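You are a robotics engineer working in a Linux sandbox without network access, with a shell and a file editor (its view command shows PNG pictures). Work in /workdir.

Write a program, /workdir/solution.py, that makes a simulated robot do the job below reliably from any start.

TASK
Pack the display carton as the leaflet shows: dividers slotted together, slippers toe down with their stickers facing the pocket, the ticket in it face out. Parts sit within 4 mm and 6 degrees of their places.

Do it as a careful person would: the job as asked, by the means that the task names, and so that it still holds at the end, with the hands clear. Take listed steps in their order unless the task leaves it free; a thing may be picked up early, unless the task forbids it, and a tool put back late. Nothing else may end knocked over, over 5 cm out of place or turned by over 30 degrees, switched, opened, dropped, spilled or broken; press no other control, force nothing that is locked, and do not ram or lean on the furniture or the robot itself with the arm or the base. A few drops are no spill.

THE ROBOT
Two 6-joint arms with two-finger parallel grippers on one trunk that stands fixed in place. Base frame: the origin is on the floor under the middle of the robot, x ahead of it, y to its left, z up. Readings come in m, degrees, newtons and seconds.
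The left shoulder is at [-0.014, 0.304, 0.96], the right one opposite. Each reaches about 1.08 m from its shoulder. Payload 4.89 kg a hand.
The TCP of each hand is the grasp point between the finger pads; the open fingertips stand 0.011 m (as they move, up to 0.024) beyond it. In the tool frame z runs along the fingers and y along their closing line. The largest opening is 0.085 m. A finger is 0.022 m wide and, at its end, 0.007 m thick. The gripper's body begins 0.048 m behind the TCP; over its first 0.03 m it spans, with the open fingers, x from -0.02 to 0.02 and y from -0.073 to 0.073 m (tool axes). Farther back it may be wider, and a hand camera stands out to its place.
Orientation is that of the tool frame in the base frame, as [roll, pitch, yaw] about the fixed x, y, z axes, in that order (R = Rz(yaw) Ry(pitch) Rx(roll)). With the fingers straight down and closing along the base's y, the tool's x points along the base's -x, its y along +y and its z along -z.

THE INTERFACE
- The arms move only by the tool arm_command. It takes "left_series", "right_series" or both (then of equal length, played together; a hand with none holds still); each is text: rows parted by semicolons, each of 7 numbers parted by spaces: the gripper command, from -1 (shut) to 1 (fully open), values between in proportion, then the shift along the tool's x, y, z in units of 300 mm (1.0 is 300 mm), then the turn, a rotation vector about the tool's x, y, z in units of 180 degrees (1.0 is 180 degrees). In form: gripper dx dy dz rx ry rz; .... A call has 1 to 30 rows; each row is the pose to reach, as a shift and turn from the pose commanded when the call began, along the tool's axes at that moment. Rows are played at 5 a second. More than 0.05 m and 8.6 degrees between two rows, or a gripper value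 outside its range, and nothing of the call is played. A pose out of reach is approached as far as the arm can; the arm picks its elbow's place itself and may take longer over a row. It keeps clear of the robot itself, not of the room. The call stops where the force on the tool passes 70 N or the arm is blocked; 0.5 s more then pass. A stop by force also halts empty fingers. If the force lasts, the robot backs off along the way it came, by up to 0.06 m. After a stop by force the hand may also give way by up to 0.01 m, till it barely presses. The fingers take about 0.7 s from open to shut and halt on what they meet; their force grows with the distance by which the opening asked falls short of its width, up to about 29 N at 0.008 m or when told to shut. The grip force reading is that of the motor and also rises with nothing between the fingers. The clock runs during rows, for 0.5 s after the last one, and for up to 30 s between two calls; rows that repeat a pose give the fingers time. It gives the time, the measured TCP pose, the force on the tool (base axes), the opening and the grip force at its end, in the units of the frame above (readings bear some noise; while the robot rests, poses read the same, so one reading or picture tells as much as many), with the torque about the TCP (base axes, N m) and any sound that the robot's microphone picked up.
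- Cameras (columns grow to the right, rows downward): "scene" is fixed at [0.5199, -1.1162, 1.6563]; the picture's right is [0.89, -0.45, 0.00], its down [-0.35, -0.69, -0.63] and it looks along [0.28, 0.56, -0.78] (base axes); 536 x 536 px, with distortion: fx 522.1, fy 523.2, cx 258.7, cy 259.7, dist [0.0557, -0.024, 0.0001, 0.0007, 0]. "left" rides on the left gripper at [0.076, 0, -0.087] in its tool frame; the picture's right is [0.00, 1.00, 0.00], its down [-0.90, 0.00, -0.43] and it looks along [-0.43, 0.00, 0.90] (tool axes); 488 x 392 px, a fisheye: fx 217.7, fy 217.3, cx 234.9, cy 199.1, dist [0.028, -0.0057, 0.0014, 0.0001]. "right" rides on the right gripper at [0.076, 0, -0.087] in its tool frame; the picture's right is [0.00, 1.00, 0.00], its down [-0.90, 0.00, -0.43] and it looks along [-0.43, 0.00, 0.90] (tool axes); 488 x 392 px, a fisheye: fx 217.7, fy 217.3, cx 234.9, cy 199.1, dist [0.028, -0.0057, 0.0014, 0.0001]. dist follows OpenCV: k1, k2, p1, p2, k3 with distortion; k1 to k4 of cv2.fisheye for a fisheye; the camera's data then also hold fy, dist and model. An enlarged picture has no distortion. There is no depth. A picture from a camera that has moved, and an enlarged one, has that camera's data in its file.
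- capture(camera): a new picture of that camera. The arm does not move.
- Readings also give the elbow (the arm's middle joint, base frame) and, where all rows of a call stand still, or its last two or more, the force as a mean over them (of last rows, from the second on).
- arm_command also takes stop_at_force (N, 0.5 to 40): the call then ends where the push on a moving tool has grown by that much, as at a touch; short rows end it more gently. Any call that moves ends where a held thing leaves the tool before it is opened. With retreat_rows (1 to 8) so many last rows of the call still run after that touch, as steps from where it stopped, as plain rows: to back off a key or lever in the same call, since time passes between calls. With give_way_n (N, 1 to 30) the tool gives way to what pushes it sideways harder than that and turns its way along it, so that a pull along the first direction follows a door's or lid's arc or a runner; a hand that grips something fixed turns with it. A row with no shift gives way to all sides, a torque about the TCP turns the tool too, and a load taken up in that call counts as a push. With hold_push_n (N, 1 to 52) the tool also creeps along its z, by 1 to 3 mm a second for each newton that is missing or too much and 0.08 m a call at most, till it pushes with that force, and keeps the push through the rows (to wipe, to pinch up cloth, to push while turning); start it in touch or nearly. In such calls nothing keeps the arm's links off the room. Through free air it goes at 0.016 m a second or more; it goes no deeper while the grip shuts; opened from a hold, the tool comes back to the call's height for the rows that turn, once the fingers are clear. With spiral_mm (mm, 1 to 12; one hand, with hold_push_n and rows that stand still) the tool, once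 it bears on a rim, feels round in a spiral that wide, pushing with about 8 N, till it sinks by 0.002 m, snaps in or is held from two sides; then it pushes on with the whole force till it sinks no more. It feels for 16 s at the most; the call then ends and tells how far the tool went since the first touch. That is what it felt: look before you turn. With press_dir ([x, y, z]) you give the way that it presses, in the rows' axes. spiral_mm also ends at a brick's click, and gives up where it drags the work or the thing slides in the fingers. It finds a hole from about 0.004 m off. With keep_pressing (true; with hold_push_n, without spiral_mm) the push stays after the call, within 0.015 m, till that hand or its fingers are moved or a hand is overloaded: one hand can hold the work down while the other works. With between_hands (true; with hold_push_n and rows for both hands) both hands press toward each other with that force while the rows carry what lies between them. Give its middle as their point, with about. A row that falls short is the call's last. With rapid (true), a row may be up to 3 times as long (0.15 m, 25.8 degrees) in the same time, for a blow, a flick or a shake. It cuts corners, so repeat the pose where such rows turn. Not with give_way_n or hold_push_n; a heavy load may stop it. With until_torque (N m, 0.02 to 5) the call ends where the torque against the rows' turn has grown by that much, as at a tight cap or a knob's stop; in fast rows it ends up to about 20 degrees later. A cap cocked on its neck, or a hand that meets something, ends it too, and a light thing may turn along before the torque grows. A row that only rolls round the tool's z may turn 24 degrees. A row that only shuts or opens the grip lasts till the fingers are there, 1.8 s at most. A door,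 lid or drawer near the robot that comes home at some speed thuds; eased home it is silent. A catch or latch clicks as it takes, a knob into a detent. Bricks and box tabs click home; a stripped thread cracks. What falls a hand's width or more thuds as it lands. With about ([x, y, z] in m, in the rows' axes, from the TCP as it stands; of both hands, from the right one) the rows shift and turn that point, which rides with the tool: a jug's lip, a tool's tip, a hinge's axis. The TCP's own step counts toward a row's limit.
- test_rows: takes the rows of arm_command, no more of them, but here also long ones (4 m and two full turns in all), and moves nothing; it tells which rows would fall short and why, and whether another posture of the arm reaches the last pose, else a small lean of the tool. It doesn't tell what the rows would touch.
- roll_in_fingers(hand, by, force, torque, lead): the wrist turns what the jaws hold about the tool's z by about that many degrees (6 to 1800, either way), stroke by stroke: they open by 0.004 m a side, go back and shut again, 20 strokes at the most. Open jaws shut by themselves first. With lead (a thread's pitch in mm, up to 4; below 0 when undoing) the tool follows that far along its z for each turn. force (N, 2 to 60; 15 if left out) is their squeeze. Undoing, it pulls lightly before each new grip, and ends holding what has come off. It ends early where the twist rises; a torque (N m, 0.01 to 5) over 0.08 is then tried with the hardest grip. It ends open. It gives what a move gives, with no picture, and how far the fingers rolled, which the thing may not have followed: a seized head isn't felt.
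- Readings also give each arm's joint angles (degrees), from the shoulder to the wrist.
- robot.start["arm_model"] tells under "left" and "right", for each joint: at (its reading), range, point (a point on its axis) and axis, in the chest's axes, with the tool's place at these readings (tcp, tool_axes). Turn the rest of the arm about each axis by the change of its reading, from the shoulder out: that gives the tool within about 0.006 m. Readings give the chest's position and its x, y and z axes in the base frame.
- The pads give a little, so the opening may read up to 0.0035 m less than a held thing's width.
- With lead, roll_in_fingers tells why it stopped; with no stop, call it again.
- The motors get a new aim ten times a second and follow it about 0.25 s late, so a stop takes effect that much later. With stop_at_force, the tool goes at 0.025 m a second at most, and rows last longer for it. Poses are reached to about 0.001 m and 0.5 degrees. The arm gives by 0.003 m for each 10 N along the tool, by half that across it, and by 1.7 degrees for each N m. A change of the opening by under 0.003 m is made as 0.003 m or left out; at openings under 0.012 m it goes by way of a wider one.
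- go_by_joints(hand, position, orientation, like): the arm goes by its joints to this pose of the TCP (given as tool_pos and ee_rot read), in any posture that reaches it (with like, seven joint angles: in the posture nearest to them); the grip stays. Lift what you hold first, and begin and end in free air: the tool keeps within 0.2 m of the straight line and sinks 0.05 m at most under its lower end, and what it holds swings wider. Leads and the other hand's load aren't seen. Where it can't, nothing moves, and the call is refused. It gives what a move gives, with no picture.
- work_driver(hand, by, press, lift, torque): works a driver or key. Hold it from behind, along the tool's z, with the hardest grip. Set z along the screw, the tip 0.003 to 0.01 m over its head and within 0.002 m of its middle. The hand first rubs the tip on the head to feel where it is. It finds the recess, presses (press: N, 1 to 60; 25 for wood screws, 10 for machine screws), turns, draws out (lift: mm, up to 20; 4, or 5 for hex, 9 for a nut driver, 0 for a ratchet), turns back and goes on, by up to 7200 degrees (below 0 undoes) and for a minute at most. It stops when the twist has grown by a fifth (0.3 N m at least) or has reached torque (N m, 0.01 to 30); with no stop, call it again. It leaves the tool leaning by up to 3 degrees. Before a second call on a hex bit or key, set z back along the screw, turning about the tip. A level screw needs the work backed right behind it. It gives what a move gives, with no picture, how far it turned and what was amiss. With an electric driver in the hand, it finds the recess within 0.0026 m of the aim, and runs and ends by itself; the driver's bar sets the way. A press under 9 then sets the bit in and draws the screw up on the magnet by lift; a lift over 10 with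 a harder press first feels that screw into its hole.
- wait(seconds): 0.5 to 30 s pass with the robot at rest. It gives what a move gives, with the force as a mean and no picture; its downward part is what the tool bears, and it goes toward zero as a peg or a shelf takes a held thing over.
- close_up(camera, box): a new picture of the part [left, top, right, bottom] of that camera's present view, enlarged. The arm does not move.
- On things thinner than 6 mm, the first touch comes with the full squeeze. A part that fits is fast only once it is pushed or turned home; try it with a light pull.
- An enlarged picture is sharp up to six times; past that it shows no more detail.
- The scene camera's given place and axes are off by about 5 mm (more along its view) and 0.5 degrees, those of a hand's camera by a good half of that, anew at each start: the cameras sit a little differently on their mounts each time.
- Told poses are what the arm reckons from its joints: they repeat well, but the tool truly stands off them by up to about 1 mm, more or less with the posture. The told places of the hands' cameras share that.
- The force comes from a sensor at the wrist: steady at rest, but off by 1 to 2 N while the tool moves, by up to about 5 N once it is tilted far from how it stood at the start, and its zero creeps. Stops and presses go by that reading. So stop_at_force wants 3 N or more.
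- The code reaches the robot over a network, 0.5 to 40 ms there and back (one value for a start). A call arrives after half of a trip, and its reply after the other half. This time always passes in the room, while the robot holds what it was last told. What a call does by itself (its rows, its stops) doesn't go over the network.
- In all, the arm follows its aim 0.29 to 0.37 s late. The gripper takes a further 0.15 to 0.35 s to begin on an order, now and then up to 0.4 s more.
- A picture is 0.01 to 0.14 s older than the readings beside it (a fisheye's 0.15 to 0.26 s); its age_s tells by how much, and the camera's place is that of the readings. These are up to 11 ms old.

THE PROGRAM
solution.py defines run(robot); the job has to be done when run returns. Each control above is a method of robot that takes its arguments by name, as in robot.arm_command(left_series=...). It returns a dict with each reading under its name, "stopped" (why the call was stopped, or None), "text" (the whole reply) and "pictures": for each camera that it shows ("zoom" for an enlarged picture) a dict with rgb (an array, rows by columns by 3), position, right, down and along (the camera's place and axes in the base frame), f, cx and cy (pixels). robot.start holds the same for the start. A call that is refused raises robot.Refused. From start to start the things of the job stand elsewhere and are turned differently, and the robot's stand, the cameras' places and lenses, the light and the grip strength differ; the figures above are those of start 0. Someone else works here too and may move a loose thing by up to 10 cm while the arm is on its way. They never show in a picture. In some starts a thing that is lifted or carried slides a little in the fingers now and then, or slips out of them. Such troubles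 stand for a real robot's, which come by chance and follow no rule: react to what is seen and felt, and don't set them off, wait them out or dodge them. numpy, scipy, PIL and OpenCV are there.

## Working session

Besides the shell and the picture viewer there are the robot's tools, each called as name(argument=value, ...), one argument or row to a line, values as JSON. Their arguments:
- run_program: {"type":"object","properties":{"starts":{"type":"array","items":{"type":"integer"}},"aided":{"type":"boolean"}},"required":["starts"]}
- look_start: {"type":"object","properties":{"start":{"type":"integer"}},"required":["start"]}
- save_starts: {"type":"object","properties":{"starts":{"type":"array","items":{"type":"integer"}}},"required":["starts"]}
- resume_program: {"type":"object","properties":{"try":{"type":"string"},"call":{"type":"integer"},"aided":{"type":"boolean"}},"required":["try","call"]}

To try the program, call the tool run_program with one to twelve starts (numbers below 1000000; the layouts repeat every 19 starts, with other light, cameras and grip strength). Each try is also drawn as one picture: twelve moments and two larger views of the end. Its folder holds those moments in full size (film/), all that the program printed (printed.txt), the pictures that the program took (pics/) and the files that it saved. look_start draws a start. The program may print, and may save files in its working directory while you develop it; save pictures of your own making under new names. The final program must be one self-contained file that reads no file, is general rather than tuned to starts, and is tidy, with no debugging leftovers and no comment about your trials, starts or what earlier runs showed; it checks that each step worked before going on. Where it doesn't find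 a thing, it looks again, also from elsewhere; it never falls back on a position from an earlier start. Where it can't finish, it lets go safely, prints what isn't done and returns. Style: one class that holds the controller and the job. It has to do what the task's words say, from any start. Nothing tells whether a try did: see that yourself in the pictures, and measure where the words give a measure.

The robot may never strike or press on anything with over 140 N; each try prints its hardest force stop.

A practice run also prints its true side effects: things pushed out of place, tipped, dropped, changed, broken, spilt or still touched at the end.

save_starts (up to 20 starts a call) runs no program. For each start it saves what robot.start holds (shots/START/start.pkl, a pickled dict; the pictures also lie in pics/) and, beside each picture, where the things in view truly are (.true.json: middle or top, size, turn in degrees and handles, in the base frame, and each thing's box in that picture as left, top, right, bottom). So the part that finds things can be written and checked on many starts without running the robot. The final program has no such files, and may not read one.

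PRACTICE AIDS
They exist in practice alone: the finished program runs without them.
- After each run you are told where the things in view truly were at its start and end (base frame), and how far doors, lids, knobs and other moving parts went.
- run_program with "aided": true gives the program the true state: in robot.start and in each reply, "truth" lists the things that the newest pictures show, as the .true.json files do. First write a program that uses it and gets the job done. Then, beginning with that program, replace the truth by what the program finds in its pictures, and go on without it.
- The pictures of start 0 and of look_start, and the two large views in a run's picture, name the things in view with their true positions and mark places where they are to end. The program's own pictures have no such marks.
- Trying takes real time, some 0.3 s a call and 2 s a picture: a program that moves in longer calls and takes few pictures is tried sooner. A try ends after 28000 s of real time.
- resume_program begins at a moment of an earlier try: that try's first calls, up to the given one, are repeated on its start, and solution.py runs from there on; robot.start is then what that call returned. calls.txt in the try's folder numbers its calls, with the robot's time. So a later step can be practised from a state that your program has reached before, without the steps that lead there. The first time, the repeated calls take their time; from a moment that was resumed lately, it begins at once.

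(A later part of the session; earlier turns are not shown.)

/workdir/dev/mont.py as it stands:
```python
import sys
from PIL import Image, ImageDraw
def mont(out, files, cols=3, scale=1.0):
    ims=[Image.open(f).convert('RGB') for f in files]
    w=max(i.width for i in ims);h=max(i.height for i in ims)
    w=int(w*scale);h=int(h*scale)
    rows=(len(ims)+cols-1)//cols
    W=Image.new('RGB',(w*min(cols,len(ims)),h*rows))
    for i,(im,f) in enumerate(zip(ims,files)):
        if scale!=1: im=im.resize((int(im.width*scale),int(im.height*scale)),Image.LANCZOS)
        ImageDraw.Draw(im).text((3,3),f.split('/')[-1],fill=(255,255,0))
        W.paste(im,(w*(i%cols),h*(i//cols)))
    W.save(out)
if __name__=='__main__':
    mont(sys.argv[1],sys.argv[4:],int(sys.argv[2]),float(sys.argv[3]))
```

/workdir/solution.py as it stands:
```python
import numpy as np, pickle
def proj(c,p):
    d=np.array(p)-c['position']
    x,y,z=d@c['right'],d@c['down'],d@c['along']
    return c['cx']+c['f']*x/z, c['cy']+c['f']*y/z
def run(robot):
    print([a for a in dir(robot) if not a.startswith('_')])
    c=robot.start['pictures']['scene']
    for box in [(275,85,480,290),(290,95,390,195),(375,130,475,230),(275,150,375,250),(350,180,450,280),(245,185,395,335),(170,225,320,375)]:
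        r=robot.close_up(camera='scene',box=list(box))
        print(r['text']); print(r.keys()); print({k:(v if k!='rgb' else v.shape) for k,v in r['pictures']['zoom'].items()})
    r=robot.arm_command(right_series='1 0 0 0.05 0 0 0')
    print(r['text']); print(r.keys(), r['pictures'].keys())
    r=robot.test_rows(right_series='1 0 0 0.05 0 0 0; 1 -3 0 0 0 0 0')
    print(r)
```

View /workdir/dev/a.png

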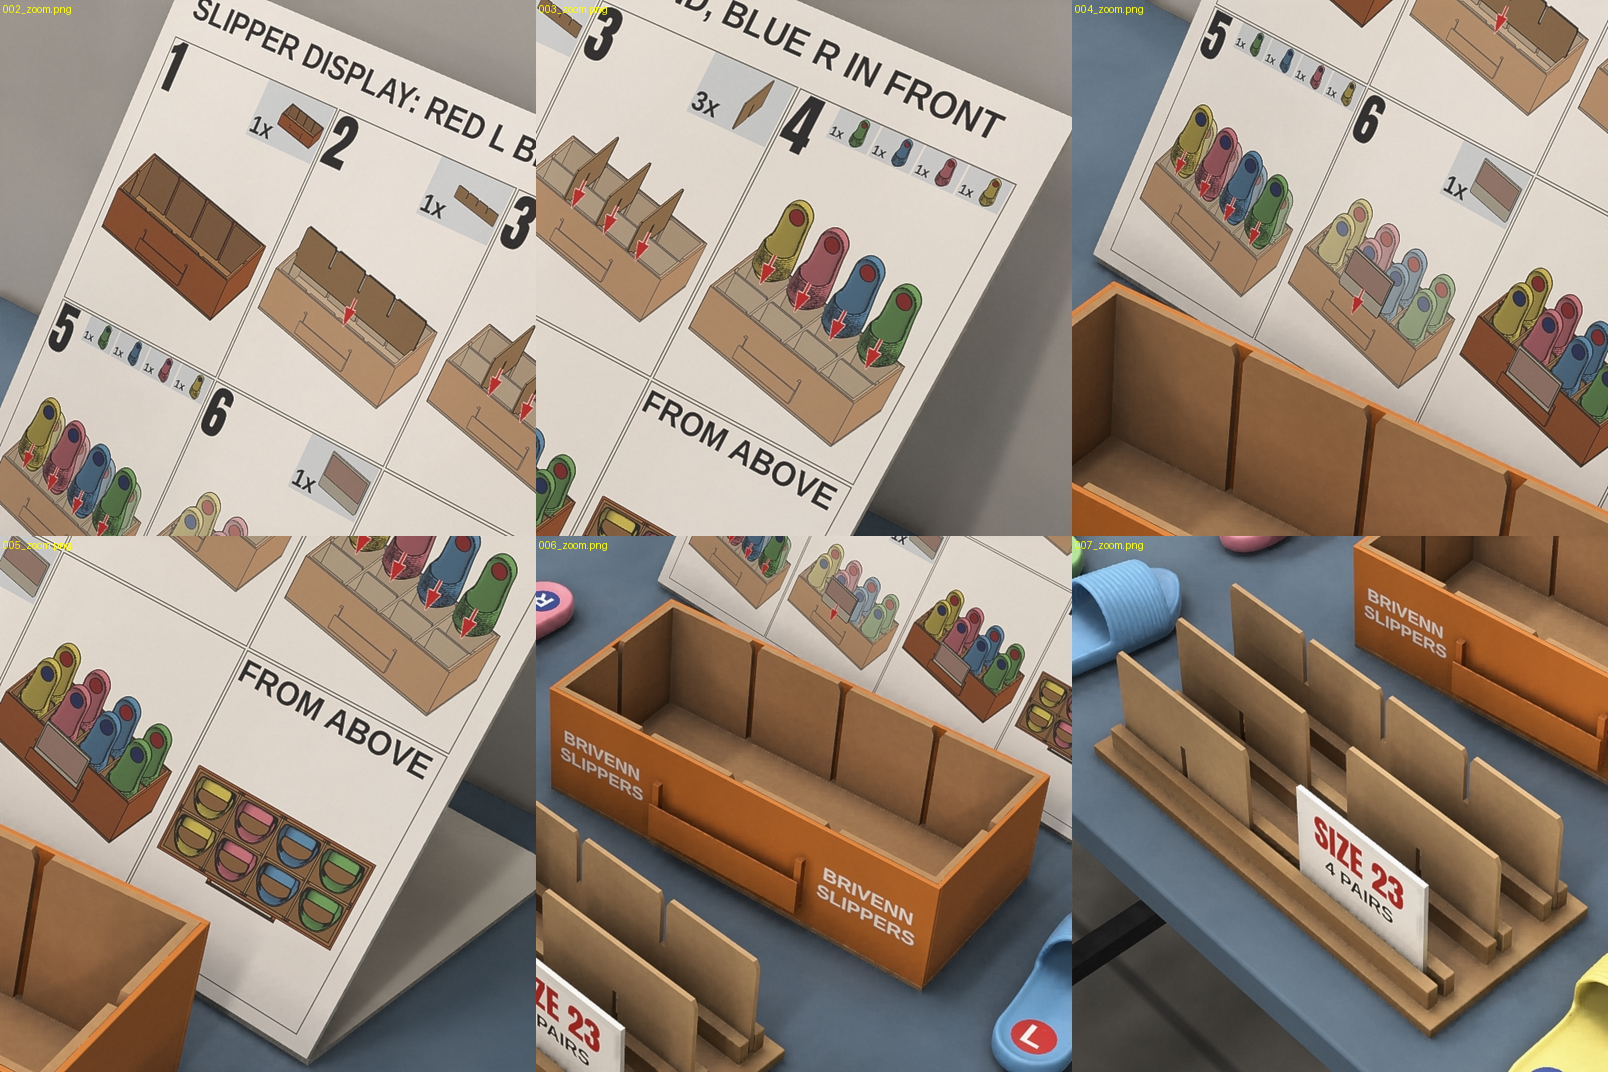

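```bash
cd /workdir && cat > dev/base.py <<'EOF'
import numpy as np, cv2, pickle, time
from scipy.spatial.transform import Rotation as Rot

def unit(v):
    v=np.asarray(v,float); return v/np.linalg.norm(v)
def pose(p=(0,0,0),R=None):
    T=np.eye(4); T[:3,3]=p
    if R is not None: T[:3,:3]=R
    return T
def rot(axis,deg):
    return Rot.from_euler(axis,deg,degrees=True).as_matrix()
def inv(T):
    return pose(-T[:3,:3].T@T[:3,3],T[:3,:3].T)
def apply(T,P):
    return np.asarray(P,float)@T[:3,:3].T+T[:3,3]
def rotvec(R): return cv2.Rodrigues(np.ascontiguousarray(R))[0].ravel() if np.trace(R)<2.9999 else 0.5*np.array([R[2,1]-R[1,2],R[0,2]-R[2,0],R[1,0]-R[0,1]])
def rodr(v): return cv2.Rodrigues(np.asarray(v,float))[0]
def blend(A,B,s):
    return pose(A[:3,3]+s*(B[:3,3]-A[:3,3]),A[:3,:3]@rodr(s*rotvec(A[:3,:3].T@B[:3,:3])))
def gap(A,B):
    return np.linalg.norm(A[:3,3]-B[:3,3]),np.degrees(np.linalg.norm(rotvec(A[:3,:3].T@B[:3,:3])))
DOWN=np.diag([-1.,1,-1])
J=[0,1,3,4,5,6]
def arm_model(start,side):
    m=start['arm_model'][side]; c=np.array(start['chest position'])
    u,_,vt=np.linalg.svd(np.array(m['tool_axes']).T)
    return dict(at=np.array(m['at'])[J],range=np.array(m['range'])[J],point=np.array(m['point'])[J]+c,
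      axis=np.array([unit(m['axis'][j]) for j in J]),tool=pose(np.array(m['tcp'])+c,u@vt))
def fk(m,q):
    T=np.eye(4); P=[];A=[]
    for p,a,d in zip(m['point'],m['axis'],np.radians(q-m['at'])):
        P.append(T[:3,:3]@p+T[:3,3]);A.append(T[:3,:3]@a)
        R=rodr(a*d); T=T@pose(p-R@p,R)
    return T@m['tool'],np.array(P),np.array(A)
def ik(m,G,q,n=30):
    q=np.array(q,float)
    for _ in range(n):
        T,P,A=fk(m,q)
        e=np.r_[G[:3,3]-T[:3,3],0.3*rotvec(G[:3,:3]@T[:3,:3].T)]
        if np.abs(e).max()<1e-5: return q
        Jm=np.vstack([np.cross(A,T[:3,3]-P).T,0.3*A.T])
        d=np.degrees(np.linalg.solve(Jm.T@Jm+1e-6*np.eye(6),Jm.T@e))
        q+=d*min(1,25/np.abs(d).max()); q[2]=max(q[2],1)
    return None
CAM=pose([0.076,0,-0.087],np.array([[0,1,0],[-0.9026,0,-0.4305],[-0.4305,0,0.9026]]).T)
def cam_pose(c):
    u,_,vt=np.linalg.svd(np.array([c['right'],c['down'],c['along']]).T)
    return pose(c['position'],u@vt)
def project(c,P,T=None):
    Q=apply(inv(cam_pose(c) if T is None else T),np.atleast_2d(P))
    k=c.get('dist'); model=c.get('model')
    if model=='fisheye':
        r=np.hypot(Q[:,0],Q[:,1])+1e-12; t=np.arctan2(r,Q[:,2]); t2=t*t
        xy=Q[:,:2]*(t*(1+t2*(k[0]+t2*(k[1]+t2*(k[2]+t2*k[3]))))/r)[:,None]
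    else:
        xy=Q[:,:2]/Q[:,2:]
        if model=='radial':
            x,y=xy.T; r2=x*x+y*y; s=1+r2*(k[0]+r2*(k[1]+r2*k[4]))
            xy=np.c_[x*s+2*k[2]*x*y+k[3]*(r2+2*x*x),y*s+k[2]*(r2+2*y*y)+2*k[3]*x*y]
    return xy*[c['f'],c.get('fy',c['f'])]+[c['cx'],c['cy']]
class Dev:
    def __init__(s,robot):
        s.robot=robot; s.last=robot.start; s.m={h:arm_model(robot.start,h) for h in('left','right')}; s.g={'left':1,'right':1}; s.log=[]
    def T(s,h='right'):
        return pose(s.last[h+'_tool_pos'],rot('xyz',s.last[h+'_ee_rot']))
    def q(s,h='right'): return np.array(s.last[h+'_joint angles'])[J]
    def play(s,poses,h='right',**kw):
        B=s.T(h)
        for i in range(0,len(poses),30):
            rows=[]
            for P in poses[i:i+30]:
                D=inv(B)@P
                rows.append(' '.join('%.6f'%v for v in np.r_[s.g[h],D[:3,3]/0.3,rotvec(D[:3,:3])/np.pi]))
            s.last=s.robot.arm_command(**{h+'_series':';'.join(rows)},**kw)
            B=P
            if s.last['stopped']: print('stopped',s.last['stopped']); break
        return s.last
    def move(s,G,h='right',step=0.04,turn=7,hold=0,**kw):
        A=s.T(h); d,a=gap(A,G); n=int(max(1,np.ceil(d/step),np.ceil(a/turn)))
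        r=s.play([blend(A,G,(i+1)/n) for i in range(n)]+[G]*hold,h,**kw)
        E=s.T(h)
        print('t %.1f move'%r['t'],np.round(G[:3,3],4),'err',np.round((E[:3,3]-G[:3,3])*1000,1),'%.2f'%gap(E,G)[1],'F',r[h+'_force'],r[h+'_ft_torque'],'open',r[h+'_opening'],r[h+'_grasp_force'],s.q(h))
        return r
    def grip(s,w,h='right',n=1):
        s.g[h]=float(np.clip(w/0.0425-1,-1,1)); r=s.play([s.T(h)]*n,h)
        print('t %.1f grip'%r['t'],w,r[h+'_opening'],r[h+'_grasp_force'],r[h+'_force']); return r
    def shot(s,cam,box=None,tag=''):
        r=s.robot.capture(camera=cam) if box is None else s.robot.close_up(camera=cam,box=[int(b) for b in box])
        c=dict(list(r['pictures'].values())[0]); c.update(cam=cam,tag=tag,tool=s.T('left' if cam=='left' else 'right'),truth=r.get('truth'),box=box)
        s.log.append(c); print('pic',len(s.log),tag,r['text'][:80],c['f'],c['cx'],c['cy'],c['rgb'].shape,c['along']); return c
    def save(s): pickle.dump(s.log,open('log.pkl','wb'))
def look_at(eye,at,down=(1,0,0)):
    z=unit(np.array(at)-eye); x=unit(np.cross(down,z))
    return pose(eye,np.array([x,np.cross(z,x),z]).T)@inv(CAM)
EOF
cat > dev/e1.py <<'EOF'
def zoom_on(d,c,P,size,tag):
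    u,v=project(c,P)[0]; w=size/2; h=w*392/488
    return d.shot(c['cam'],[u-w,v-h,u+w,v+h],tag)
def run(robot):
    d=Dev(robot)
    tr={t['name']:t for t in robot.start['truth']}
    C=np.array(tr['display carton']['centre'])
    try:
        d.move(pose([0.80,C[1],1.0],DOWN),hold=2)
        c=d.shot('right',tag='a')
        zoom_on(d,c,C,300,'a')
        d.move(look_at(C+[-0.02,0,0.28],C+[0.04,0,0]),hold=2)
        c=d.shot('right',tag='top')
        zoom_on(d,c,C,300,'top')
        for p in [(0,0.135),(0,-0.135),(-0.06,0),(-0.06,0.05),(-0.06,-0.05),(0.06,0)]:
            zoom_on(d,c,C+[p[0],p[1],0.043],100,'top')
        d.move(look_at(np.array([0.69,-0.42,1.06]),[0.75,-0.42,0.78]),hold=2)
        c=d.shot('right',tag='rack')
        for y in (-0.343,-0.497): zoom_on(d,c,[0.693,y,0.82],160,'rack')
        d.move(pose([0.58,-0.42,0.86],rot('y',-30)@DOWN),hold=2)
        c=d.shot('right',tag='rackfront')
        for y in (-0.343,-0.497): zoom_on(d,c,[0.693,y,0.79],180,'rackfront')
        S=np.array(tr['right yellow toddler slipper']['centre'])
        d.move(pose([0.6,-0.55,0.95],DOWN))
        d.move(look_at(S+[0,0,0.24],S+[0.06,0,0]),hold=2)
        c=d.shot('right',tag='sl')
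        zoom_on(d,c,S,200,'sl')
    finally:
        d.save()
EOF
cat dev/base.py dev/e1.py > solution.py
```

```text
(no output)
```

run_program(
  starts=[2],
  aided=true,
)

```text
start 2: the program ran to its end; ended at 12 s after 24 calls; force stops 0; side effects: none; picture: runs/003_start2/film.png
truly, at the start (base frame, m): display carton middle [0.905, -0.449, 0.782], turned -90.0 degrees; long divider middle [0.738, -0.42, 0.786], turned -90.0 degrees; size ticket middle [0.648, -0.497, 0.789], turned -90.0 degrees; short divider middle [0.693, -0.343, 0.786], turned -90.0 degrees; short divider middle [0.693, -0.497, 0.786], turned -90.0 degrees; short divider middle [0.648, -0.343, 0.786], turned -90.0 degrees; left yellow toddler slipper middle [0.939, -0.024, 0.766], turned -78.0 degrees; right yellow toddler slipper middle [0.706, -0.645, 0.766], turned -85.0 degrees; left pink toddler slipper middle [0.73, -0.783, 0.766], turned -22.0 degrees; right pink toddler slipper middle [0.937, -0.137, 0.766], turned 84.0 degrees; left blue toddler slipper middle [0.903, -0.661, 0.766], turned -84.0 degrees; right blue toddler slipper middle [0.746, -0.159, 0.766], turned -74.0 degrees; left green toddler slipper middle [0.7, -0.03, 0.766], turned -94.0 degrees; right green toddler slipper middle [1.047, -0.765, 0.766], turned -97.0 degrees; hinge pin middle [0.679, 0.16, 0.757], turned -90.0 degrees; cartridge fuse middle [0.675, 0.234, 0.759], turned -90.0 degrees
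truly, at the end (base frame, m): display carton middle [0.905, -0.449, 0.782], turned -90.0 degrees; long divider middle [0.738, -0.42, 0.786], turned -90.0 degrees; size ticket middle [0.648, -0.497, 0.789], turned -90.0 degrees; short divider middle [0.693, -0.343, 0.786], turned -90.0 degrees; short divider middle [0.693, -0.497, 0.786], turned -90.0 degrees; short divider middle [0.648, -0.343, 0.786], turned -90.0 degrees; left yellow toddler slipper middle [0.939, -0.024, 0.766], turned -78.0 degrees; right yellow toddler slipper middle [0.706, -0.645, 0.766], turned -85.0 degrees; left pink toddler slipper middle [0.73, -0.783, 0.766], turned -22.0 degrees; right pink toddler slipper middle [0.937, -0.137, 0.766], turned 84.0 degrees; left blue toddler slipper middle [0.903, -0.661, 0.766], turned -84.0 degrees; right blue toddler slipper middle [0.746, -0.159, 0.766], turned -74.0 degrees; left green toddler slipper middle [0.7, -0.03, 0.766], turned -94.0 degrees; right green toddler slipper middle [1.047, -0.765, 0.766], turned -97.0 degrees; hinge pin middle [0.679, 0.16, 0.757], turned -90.0 degrees; cartridge fuse middle [0.675, 0.234, 0.759], turned -90.0 degrees
8, 488, 3) [ 4.309e-01  1.000e-04 -9.024e-01]
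t 3.9 move [ 0.9388 -0.449   0.9598] err [-38.6   0.1   9.8] 3.81 F [0.7, -0.1, 0.1] [0.02, 0.1, 0.0] open 0.0853 0.0 [-10.6  69.5   3.2  63.3  91.9 -10.4]
pic 3 top taken 217.7 234.9 199.1 (392, 488, 3) [ 0.2726 -0.0029 -0.9621]
pic 4 top 1.18 times; it has an f, cx and cy of its own 257.7 243.5 267.3 (488, 488, 3) [ 0.2727 -0.0029 -0.9621]
pic 5 top 3.66 times; it has an f, cx and cy of its own 796.8 -217.4 258.0 (488, 488, 3) [ 0.2728 -0.0029 -0.9621]
pic 6 top 3.66 times; it has an f, cx and cy of its own 797.5 704.8 260.3 (488, 488, 3) [ 0.2728 -0.0029 -0.9621]
pic 7 top 4.50 times; it has an f, cx and cy of its own 980.6 243.2 514.9 (488, 488, 3) [ 0.2727 -0.0029 -0.9621]
pic 8 top 4.30 times; it has an f, cx and cy of its own 936.7 22.2 511.8 (488, 488, 3) [ 0.2727 -0.0028 -0.9621]
pic 9 top 4.30 times; it has an f, cx and cy of its own 936.7 464.4 511.8 (488, 488, 3) [ 0.2726 -0.0028 -0.9621]
pic 10 top 4.58 times; it has an f, cx and cy of its own 997.0 243.2 34.7 (488, 488, 3) [ 0.2726 -0.0027 -0.9621]
t 6.1 move [ 0.7438 -0.42    0.9578] err [-0.5  0.   0.8] 0.22 F [1.7, 0.0, 0.4] [0.01, 0.21, 0.01] open 0.0853 0.1 [-10.5  35.7  67.2  89.7  92.2 -10.2]
pic 11 rack taken 217.7 234.9 199.1 (392, 488, 3) [ 0.2079  0.0029 -0.9781]
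pic 12 rack 2.40 times; it has an f, cx and cy of its own 523.1 33.4 377.0 (488, 488, 3) [ 0.2079  0.0029 -0.9781]
pic 13 rack 2.39 times; it has an f, cx and cy of its own 519.8 459.1 376.8 (488, 488, 3) [ 0.2079  0.0029 -0.9781]
t 8.6 move [ 0.58 -0.42  0.86] err [ 0.3 -0.4 -0.1] 0.10 F [-2.0, -0.3, 1.4] [0.04, -0.14, 0.0] open 0.0853 0.0 [-19.7  14.8 137.9 181.1  80.3 -17.3]
pic 14 rackfront taken 217.7 234.9 199.1 (392, 488, 3) [ 0.8223  0.0014 -0.569 ]
pic 15 rackfront 2.11 times; it has an f, cx and cy of its own 459.6 54.5 149.3 (488, 488, 3) [ 0.8223  0.0014 -0.569 ]
pic 16 rackfront 2.11 times; it has an f, cx and cy of its own 458.4 435.2 149.3 (488, 488, 3) [ 0.8223  0.0014 -0.569 ]
t 10.3 move [ 0.6  -0.55  0.95] err [0.  0.  0.4] 0.47 F [0.4, -0.2, 0.2] [0.02, 0.05, -0.02] open 0.0853 0.0 [-27.7  12.4 105.4 117.9  89.6 -27.8]
t 12.3 move [ 0.7632 -0.645   0.9056] err [-0.4 -0.5 -0.2] 0.29 F [0.8, 0.3, -0.5] [-0.04, 0.12, 0.01] open 0.0853 0.1 [-26.5  44.3  61.1  95.   95.3 -25.8]
pic 17 sl taken 217.7 234.9 199.1 (392, 488, 3) [ 0.2392 -0.0046 -0.971 ]
pic 18 sl 1.99 times; it has an f, cx and cy of its own 432.6 243.6 377.8 (488, 488, 3) [ 0.2392 -0.0046 -0.971 ]
```

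```bash
cd /workdir && head -5 runs/003_start2/printed.txt; ls runs/003_start2/pics/*.png | tr '\n' ' '; python3 dev/mont.py dev/a.png 4 1 $(ls runs/003_start2/pics/*.png | grep -v 000_ | sed -n '1,2p;4,8p;10p');  python3 dev/mont.py dev/b.png 4 1 $(ls runs/003_start2/pics/*.png | grep -v 000_ | sed -n '11,18p')
```

```text
t 2.3 move [ 0.8   -0.449  1.   ] err [-0.2  0.2 -0.1] 0.10 F [0.2, -0.5, 0.7] [0.08, 0.02, 0.0] open 0.0853 0.0 [-12.7  34.6  65.3 100.   90.  -12.6]
pic 1 a taken 217.7 234.9 199.1 (392, 488, 3) [ 4.309e-01  1.000e-04 -9.024e-01]
pic 2 a 1.16 times; it has an f, cx and cy of its own 252.2 246.0 205.0 (488, 488, 3) [ 4.309e-01  1.000e-04 -9.024e-01]
t 3.9 move [ 0.9388 -0.449   0.9598] err [-38.6   0.1   9.8] 3.81 F [0.7, -0.1, 0.1] [0.02, 0.1, 0.0] open 0.0853 0.0 [-10.6  69.5   3.2  63.3  91.9 -10.4]
pic 3 top taken 217.7 234.9 199.1 (392, 488, 3) [ 0.2726 -0.0029 -0.9621]
runs/003_start2/pics/000_left.png runs/003_start2/pics/000_right.png runs/003_start2/pics/000_scene.png runs/003_start2/pics/002_right.png runs/003_start2/pics/003_zoom.png runs/003_start2/pics/005_right.png runs/003_start2/pics/006_zoom.png runs/003_start2/pics/007_zoom.png runs/003_start2/pics/008_zoom.png runs/003_start2/pics/009_zoom.png runs/003_start2/pics/010_zoom.png runs/003_start2/pics/011_zoom.png runs/003_start2/pics/012_zoom.png runs/003_start2/pics/015_right.png runs/003_start2/pics/016_zoom.png runs/003_start2/pics/017_zoom.png runs/003_start2/pics/019_right.png runs/003_start2/pics/020_zoom.png runs/003_start2/pics/021_zoom.png runs/003_start2/pics/025_right.png runs/003_start2/pics/026_zoom.png 
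```

View /workdir/dev/a.png

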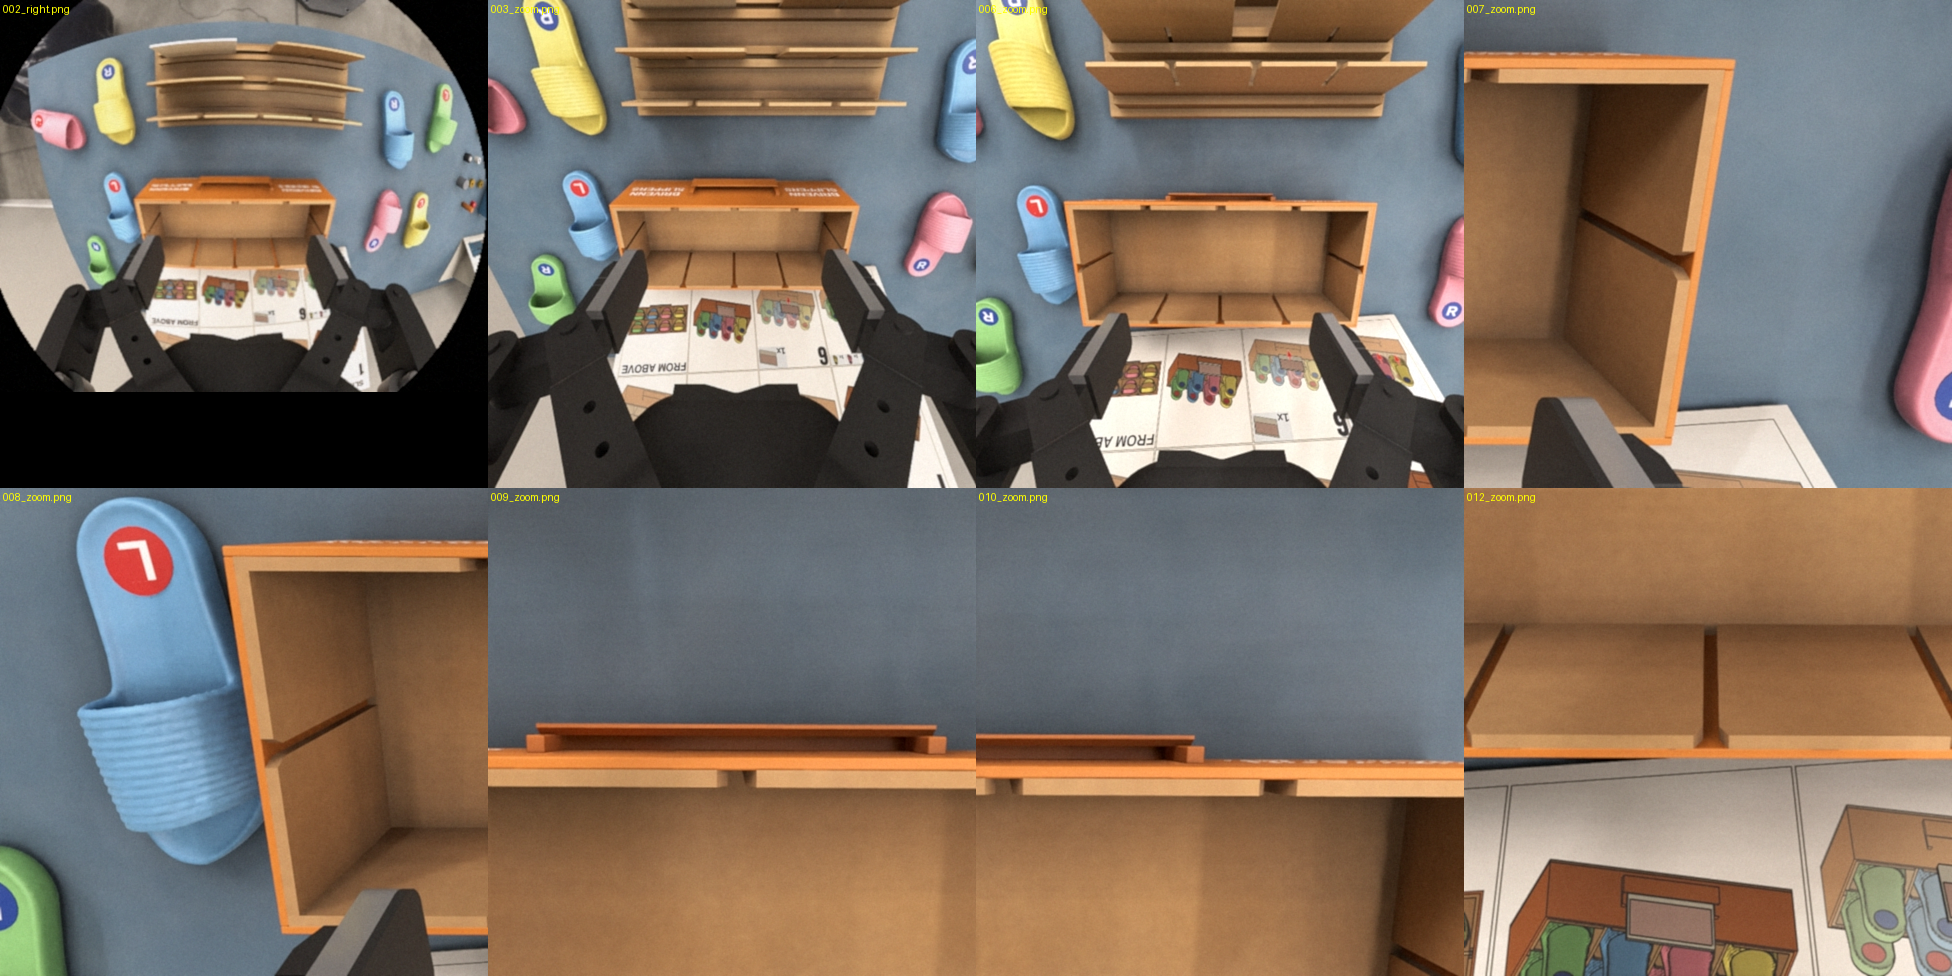

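View /workdir/dev/b.png

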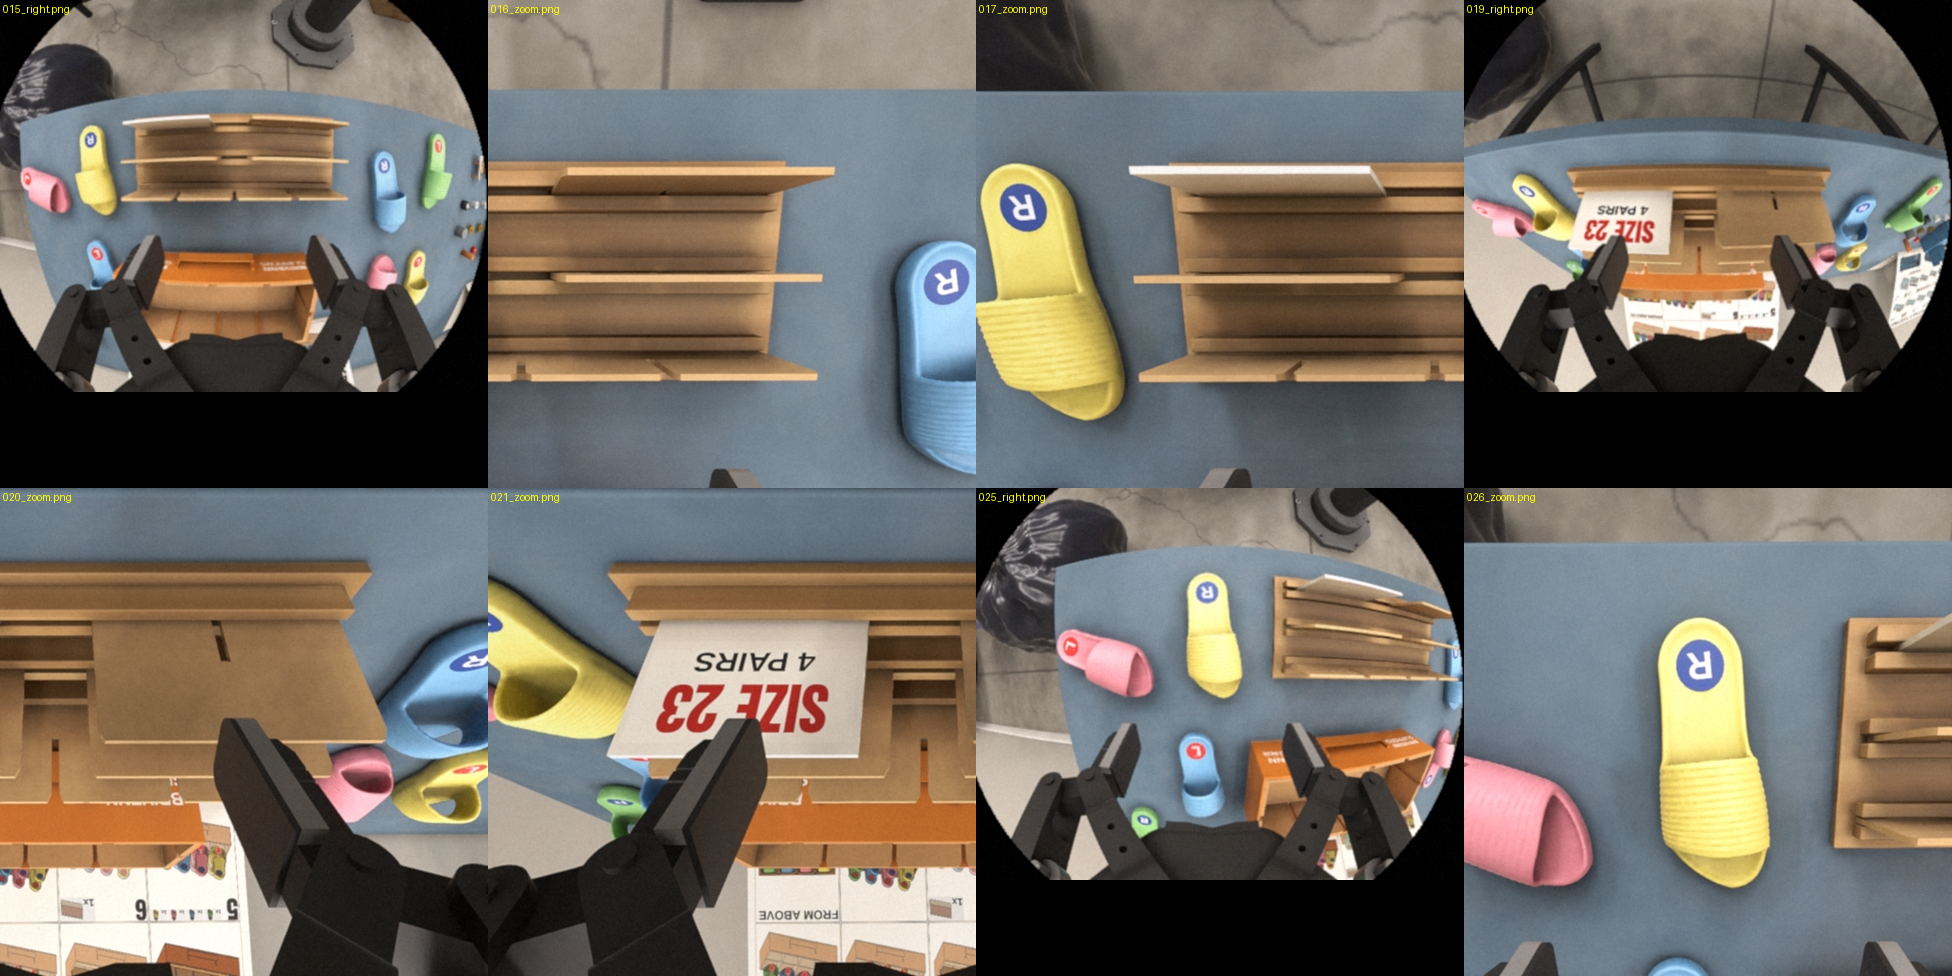

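```bash
cd /workdir && cat > dev/t1.py <<'EOF'
from base import *
np.set_printoptions(precision=4,suppress=True,linewidth=150)
L=pickle.load(open('../runs/003_start2/log.pkl','rb'))
for c in L:
    D=inv(CAM)@inv(c['tool'])@cam_pose(c)
    print(c['tag'],(inv(c['tool'])@cam_pose(c))[:3,3]*1000,np.degrees(rotvec(D[:3,:3])),c['box'],c['f'],c['cx'],c['cy'],c['age_s'])
for s in range(6):
    st=pickle.load(open(f'../shots/{s}/start.pkl','rb'))
    T=pose(st['right_tool_pos'],rot('xyz',st['right_ee_rot']));c=st['pictures']['right']
    D=inv(CAM)@inv(T)@cam_pose(c)
    m=arm_model(st,'right')
    print(s,(inv(T)@cam_pose(c))[:3,3]*1000,np.degrees(rotvec(D[:3,:3])),(inv(m['tool'])@cam_pose(c))[:3,3]*1000,np.degrees(rotvec((inv(CAM)@inv(m['tool'])@cam_pose(c))[:3,:3])))
st=pickle.load(open(f'../shots/2/start.pkl','rb'));m=arm_model(st,'right')
print(fk(m,np.array([-10.6,69.5,3.2,63.3,91.9,-10.4]))[0],L[2]['tool'])
EOF
cd dev && python3 t1.py
```

```text
a [ 75.9486   0.     -86.8327] [ 0.0744  0.0052 -0.0259] None 217.7 234.9 199.1 0.229
a [ 75.8484   0.     -86.9325] [ 0.0744  0.0052 -0.023 ] [np.float64(84.74820044335482), np.float64(98.47353693065268), np.float64(384.7482004433548), np.float64(339.4571434880297)] 252.2 246.0 205.0 0.226
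top [ 75.6184  -0.1027 -86.7036] [0.0796 0.0172 0.0226] None 217.7 234.9 199.1 0.224
top [ 75.6351  -0.103  -86.8022] [0.0741 0.0172 0.0227] [np.float64(85.3100518459699), np.float64(67.14893829589674), np.float64(385.3100518459699), np.float64(308.13254485327377)] 257.7 243.5 267.3 0.234
top [ 75.6517  -0.1033 -86.9008] [0.0686 0.0152 0.0191] [np.float64(293.37658143547316), np.float64(156.0809604167763), np.float64(393.37658143547316), np.float64(236.4088292692353)] 796.8 -217.4 258.0 0.23
top [ 75.5531  -0.1034 -86.9175] [0.0686 0.018  0.017 ] [np.float64(77.28420470003297), np.float64(155.84815394952338), np.float64(177.28420470003297), np.float64(236.17602280198238)] 797.5 704.8 260.3 0.207
top [ 75.5531  -0.1034 -86.9175] [0.0741 0.018  0.017 ] [np.float64(185.2975165440672), np.float64(103.22517190987611), np.float64(285.2975165440672), np.float64(183.55304076233512)] 980.6 243.2 514.9 0.227
top [ 75.5365  -0.1031 -86.8189] [0.0741 0.0208 0.0199] [np.float64(230.14210186414533), np.float64(103.96883514017225), np.float64(330.14210186414533), np.float64(184.29670399263125)] 936.7 22.2 511.8 0.214
top [ 75.5365  -0.2031 -86.8185] [0.0796 0.0236 0.0207] [np.float64(140.47684203861496), np.float64(103.9119459041737), np.float64(240.47684203861496), np.float64(184.2398147566327)] 936.7 464.4 511.8 0.234
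top [ 75.4212  -0.2028 -86.7366] [0.0796 0.0265 0.0207] [np.float64(185.22437591797816), np.float64(202.26537480588019), np.float64(285.22437591797814), np.float64(282.5932436583392)] 997.0 243.2 34.7 0.21
rack [ 75.5182   0.2025 -86.665 ] [-0.0008 -0.0135 -0.0221] None 217.7 234.9 199.1 0.215
rack [ 75.5182   0.2025 -86.665 ] [-0.0008 -0.0135 -0.0221] [np.float64(222.43097027627095), np.float64(93.12622002184636), np.float64(382.43097027627095), np.float64(221.65081018578078)] 523.1 33.4 377.0 0.235
rack [ 75.5182   0.2025 -86.665 ] [-0.0002 -0.0107 -0.0215] [np.float64(86.1780359389457), np.float64(93.24232636004226), np.float64(246.1780359389457), np.float64(221.76691652397668)] 519.8 459.1 376.8 0.222
rackfront [ 76.0975  -0.4    -86.3237] [ 0.0808  0.0789 -0.0208] None 217.7 234.9 199.1 0.207
rackfront [ 76.0975  -0.4    -86.3237] [ 0.0808  0.0813 -0.0224] [np.float64(211.73034728605614), np.float64(159.83957269241705), np.float64(391.73034728605614), np.float64(304.4297366268433)] 459.6 54.5 149.3 0.227
rackfront [ 76.0975  -0.4    -86.3237] [ 0.0808  0.0813 -0.0224] [np.float64(78.75036407140396), np.float64(159.84031157733708), np.float64(258.75036407140396), np.float64(304.43047551176335)] 458.4 435.2 149.3 0.237
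sl [ 75.5126  -0.0991 -86.3806] [ 0.0597 -0.0373 -0.0507] None 217.7 234.9 199.1 0.24
sl [ 75.4925  -0.0988 -86.2826] [ 0.0597 -0.0373 -0.0507] [np.float64(135.9305216243764), np.float64(66.01852997535117), np.float64(335.9305216243764), np.float64(226.67426768026922)] 432.6 243.6 377.8 0.227
0 [ 76.   -0.3 -86.4] [ 0.0204 -0.0393  0.0004] [ 76.1826  -0.3467 -86.4152] [ 0.0319 -0.0218 -0.023 ]
1 [ 76.5     -0.3508 -86.3995] [ 0.0948 -0.041  -0.0979] [ 76.6519  -0.5643 -86.4531] [ 0.0604 -0.033  -0.0941]
2 [ 75.5493  -0.1    -86.432 ] [ 0.0872  0.0106 -0.0339] [ 75.9224  -0.0248 -86.2684] [ 0.0388  0.0234 -0.0342]
3 [ 76.2493  -0.3017 -86.4327] [-0.0408 -0.0321  0.0528] [ 76.253   -0.4286 -86.5289] [-0.0434 -0.077   0.0284]
4 [ 76.7  -0.5 -86.2] [-0.0256  0.0534 -0.0628] [ 76.7347  -0.2712 -86.2693] [-0.0486  0.0489 -0.0268]
5 [ 76.1   0.1 -86.7] [-0.0384 -0.0744 -0.0019] [ 76.0826   0.1824 -86.6151] [-0.027  -0.1153  0.004 ]
[[-0.986   0.0005 -0.1667  0.9007]
 [ 0.0009  1.     -0.0025 -0.4491]
 [ 0.1667 -0.0026 -0.986   0.9703]
 [ 0.      0.      0.      1.    ]] [[-0.986  -0.0006 -0.1668  0.9002]
 [ 0.      1.     -0.0035 -0.4489]
 [ 0.1668 -0.0034 -0.986   0.9696]
 [ 0.      0.      0.      1.    ]]
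```

```bash
cd /workdir && sed -i 's/CAM=pose(\[0.076,0,-0.087\]/CAM=pose([0.076,0,-0.0865]/' dev/base.py && cat >> dev/base.py <<'EOF'
def zoom(d,cam,P,size,tag=''):
    c=dict(d.robot.start['pictures'][cam]) if cam in d.robot.start['pictures'] else d.lens[cam]
    T=None if cam=='scene' else d.T(cam)@CAM
    u,v=project(c,P,T)[0]; w=size/2; H,W=c['rgb'].shape[:2]
    u=np.clip(u,w,W-w); v=np.clip(v,w,H-w)
    return d.shot(cam,[u-w,v-w,u+w,v+w],tag)
def true_pose(t): return pose([t['centre'][0],t['centre'][1],t['foot_top_z'][0]],rot('z',t['yaw']))
def show(c,key):
    for t in c['truth']:
        if any(k in t['name'] for k in key.split()): print('   TRUE',t['name'],t['centre'],t['size'],t['yaw'],t['tilt'],t['foot_top_z'])
def up(T,dz): return pose([0,0,dz])@T
EOF
cat > dev/e2.py <<'EOF'
def run(robot):
    d=Dev(robot)
    tr={t['name']:t for t in robot.start['truth']}
    C=true_pose(tr['display carton'])@pose([0,0.004,0])
    c0=C[:3,3]
    try:
        d.move(pose([0.5,0.35,1.1],DOWN),'left')
        for eye,dn in [((-0.16,0,0.30),(1,0,0)),((-0.08,0.12,0.30),(0.3,-1,0)),((-0.08,-0.12,0.30),(0.3,1,0)),((-0.07,0,0.28),(1,0,0))]:
            d.move(look_at(c0+eye,c0+[0,0,0.05]+0.05*unit(dn),dn),hold=3)
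            zoom(d,'right',c0+[0,0,0.07],300,'carton')
        zoom(d,'right',apply(C,[0,-0.066,0.04]),130,'pocket')
        d.move(look_at(c0+[-0.19,0,0.2],c0+[-0.02,0,0.06]),hold=3)
        zoom(d,'right',apply(C,[0,-0.066,0.04]),170,'pocket')
        zoom(d,'right',apply(C,[0,0.06,0.06]),90,'groove')
        d.move(pose([0.70,-0.42,0.95],DOWN),hold=1)
        for w in (0.085,0.05,0.025,0.0):
            d.grip(w,n=5); zoom(d,'right',d.T()[:3,3],240 if w>0.04 else 130,'fingers %.4f'%d.last['right_opening'])
        d.grip(0.025)
        L=true_pose(tr['long divider'])
        G=pose([0,0,0.076],DOWN)
        d.move(up(L@G,0.06),hold=2); zoom(d,'right',d.T()[:3,3],380,'pre')
        d.move(L@G,step=0.02,hold=2); d.move(L@G); d.grip(0); d.grip(0,n=3)
        show(zoom(d,'right',d.T()[:3,3],380,'held'),'long')
        d.move(up(L@G,0.10),step=0.02,hold=2)
        show(zoom(d,'scene',d.T()[:3,3]-[0,0,0.04],150,'long'),'long')
        H=C@pose([0,0,0.003])@G
        d.move(up(H,0.092),hold=2); d.move(up(H,0.092))
        zoom(d,'right',d.T()[:3,3]-[0,0,0.1],390,'hover')
        show(zoom(d,'scene',d.T()[:3,3]-[0,0,0.06],170,'long'),'long')
        for z in (0.08,0.07,0.06,0.03,0.005): d.move(up(H,z),step=0.01,stop_at_force=6)
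        d.move(up(H,-0.005),step=0.005,stop_at_force=6); print(d.last['text'])
        d.grip(0.025,n=4); d.move(up(H,0.1))
        show(zoom(d,'scene',c0+[0,0,0.06],170,'long in'),'long carton')
        shorts=[t for t in robot.start['truth'] if t['name']=='short divider']
        for t,x in zip(shorts,(-0.069,0,0.069)):
            L=true_pose(t); G=pose([-0.025,0,0.076],DOWN)
            d.move(up(L@G,0.08)); d.move(L@G,step=0.02,hold=2); d.move(L@G); d.grip(0); d.grip(0,n=3)
            d.move(up(L@G,0.10),step=0.02,hold=2)
            H=C@pose([x,0,0.003],rot('z',90))@G
            d.move(up(H,0.092),hold=2); d.move(up(H,0.092))
            zoom(d,'right',d.T()[:3,3]-[0,0,0.08],260,'hover')
            show(zoom(d,'scene',apply(C,[x,0,0.11]),90,'short'),'short')
            for z in (0.08,0.07,0.06,0.03,0.005): d.move(up(H,z),step=0.01,stop_at_force=6)
            d.move(up(H,-0.005),step=0.005,stop_at_force=6)
            d.grip(0.025,n=4); d.move(up(H,0.1))
            show(zoom(d,'scene',c0+[0,0,0.06],170,'short in'),'divider carton')
        d.move(look_at(c0+(-0.07,0,0.28),c0+[0.05,0,0.05]),hold=3)
        d.grip(0.085,n=4)
        zoom(d,'right',c0+[0,0,0.07],300,'carton done')
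    finally:
        d.save()
EOF
cat dev/base.py dev/e2.py > solution.py
```

```text
(no output)
```

run_program(
  starts=[2],
  aided=true,
)

```text
start 2: the program ran to its end; ended at 137 s after 105 calls; force stops 0; side effects: none; picture: runs/004_start2/film.png
truly, at the start (base frame, m): display carton middle [0.905, -0.449, 0.782], turned -90.0 degrees; long divider middle [0.738, -0.42, 0.786], turned -90.0 degrees; size ticket middle [0.648, -0.497, 0.789], turned -90.0 degrees; short divider middle [0.693, -0.343, 0.786], turned -90.0 degrees; short divider middle [0.693, -0.497, 0.786], turned -90.0 degrees; short divider middle [0.648, -0.343, 0.786], turned -90.0 degrees; left yellow toddler slipper middle [0.939, -0.024, 0.766], turned -78.0 degrees; right yellow toddler slipper middle [0.706, -0.645, 0.766], turned -85.0 degrees; left pink toddler slipper middle [0.73, -0.783, 0.766], turned -22.0 degrees; right pink toddler slipper middle [0.937, -0.137, 0.766], turned 84.0 degrees; left blue toddler slipper middle [0.903, -0.661, 0.766], turned -84.0 degrees; right blue toddler slipper middle [0.746, -0.159, 0.766], turned -74.0 degrees; left green toddler slipper middle [0.7, -0.03, 0.766], turned -94.0 degrees; right green toddler slipper middle [1.047, -0.765, 0.766], turned -97.0 degrees; hinge pin middle [0.679, 0.16, 0.757], turned -90.0 degrees; cartridge fuse middle [0.675, 0.234, 0.759], turned -90.0 degrees
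truly, at the end (base frame, m): display carton middle [0.905, -0.449, 0.782], turned -90.0 degrees; long divider middle [0.909, -0.45, 0.782], turned -90.0 degrees; size ticket middle [0.648, -0.497, 0.789], turned -90.0 degrees; short divider middle [0.908, -0.38, 0.782], turned 0.0 degrees; short divider middle [0.909, -0.45, 0.782], turned 0.0 degrees; short divider middle [0.909, -0.518, 0.782], turned 0.0 degrees; left yellow toddler slipper middle [0.939, -0.024, 0.766], turned -78.0 degrees; right yellow toddler slipper middle [0.706, -0.645, 0.766], turned -85.0 degrees; left pink toddler slipper middle [0.73, -0.783, 0.766], turned -22.0 degrees; right pink toddler slipper middle [0.937, -0.137, 0.766], turned 84.0 degrees; left blue toddler slipper middle [0.903, -0.661, 0.766], turned -84.0 degrees; right blue toddler slipper middle [0.746, -0.159, 0.766], turned -74.0 degrees; left green toddler slipper middle [0.7, -0.03, 0.766], turned -94.0 degrees; right green toddler slipper middle [1.047, -0.765, 0.766], turned -97.0 degrees; leaflet middle [1.109, -0.413, 0.873], turned -86.0 degrees; cartridge fuse middle [0.675, 0.234, 0.759], turned -90.0 degrees
0 -103.0 385.1 (536, 536, 3) [ 0.3754  0.6853 -0.624 ]
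   TRUE short divider [0.908, -0.38, 0.782] [0.119, 0.003, 0.076] 0.0 0 [0.744, 0.82]
   TRUE short divider [0.909, -0.449, 0.782] [0.119, 0.003, 0.076] 0.0 0 [0.744, 0.82]
   TRUE short divider [0.909, -0.518, 0.873] [0.119, 0.003, 0.076] 0.0 0 [0.835, 0.911]
t 123.4 move [ 0.884 -0.518  0.899] err [ 0.3 -0.8  0. ] 0.41 F [0.2, 0.2, 0.6] [-0.04, 0.02, 0.01] open 0.0027 22.6 [-16.2  52.1  49.6 101.6  89.6 -16.3]
t 124.4 move [ 0.884 -0.518  0.889] err [-0.2  0.1  0.1] 0.47 F [0.3, 0.1, 0.4] [-0.01, 0.03, 0.01] open 0.0027 22.0 [-16.   52.3  50.9 103.4  90.3 -15.7]
t 125.5 move [ 0.884 -0.518  0.879] err [-0.2  0.1  0. ] 0.33 F [-0.2, 0.1, 1.2] [-0.02, -0.04, 0.0] open 0.0027 23.1 [-16.2  52.9  51.2 103.9  89.7 -16.3]
t 127.3 move [ 0.884 -0.518  0.849] err [-0.1  0.   0.1] 0.52 F [0.3, -0.1, 1.1] [0.01, 0.02, 0.02] open 0.0027 22.7 [-16.   54.2  53.4 107.7  90.4 -16. ]
t 128.9 move [ 0.884 -0.518  0.824] err [ 0.2 -0.1 -0.3] 0.33 F [0.0, 0.3, 0.1] [-0.04, -0.01, 0.01] open 0.0027 23.2 [-16.1  55.7  54.1 109.6  89.8 -16.2]
stopped stopped in row 2 (right hand): the force on the tool changed by as much as was asked; the commanded pose now lies on the row's line, as far along as the tool got
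t 130.1 move [ 0.884 -0.518  0.814] err [ 0.1 -0.1  5.7] 0.37 F [-0.6, 0.2, 1.7] [0.0, -0.05, 0.01] open 0.0027 22.8 [-16.1  55.9  54.3 110.   89.8 -16.2]
t 131.9 grip 0.025 0.0248 0.2 [0.0, 0.2, 0.7]
t 133.2 move [ 0.884 -0.518  0.919] err [0.3 0.7 0.3] 0.50 F [0.3, 0.4, 0.8] [-0.05, 0.02, -0.01] open 0.0248 0.1 [-16.   51.2  48.4  99.9  89.9 -15.6]
pic 26 short in 3.16 times; it has an f, cx and cy of its own 1553.4 134.9 323.6 (536, 536, 3) [ 0.3754  0.6853 -0.624 ]
   TRUE display carton [0.905, -0.449, 0.782] [0.287, 0.135, 0.085] -90.0 0 [0.74, 0.825]
   TRUE long divider [0.909, -0.45, 0.782] [0.279, 0.003, 0.076] -90.0 0 [0.744, 0.82]
   TRUE short divider [0.908, -0.38, 0.782] [0.119, 0.003, 0.076] 0.0 0 [0.744, 0.82]
   TRUE short divider [0.909, -0.45, 0.782] [0.119, 0.003, 0.076] 0.0 0 [0.744, 0.82]
   TRUE short divider [0.909, -0.518, 0.782] [0.119, 0.003, 0.076] 0.0 0 [0.744, 0.82]
t 134.8 move [ 0.9181 -0.449   0.9363] err [-0.3  0.2 -1. ] 0.27 F [0.1, -0.2, 0.6] [0.04, 0.0, -0.01] open 0.0248 0.0 [-11.   55.1  39.1  96.2  89.8 -11.1]
t 137.1 grip 0.085 0.0853 0.2 [0.3, -0.1, 0.7]
pic 27 carton done 0.99 times; it has an f, cx and cy of its own 214.8 243.6 318.2 (488, 488, 3) [ 0.46   -0.0017 -0.8879]
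```

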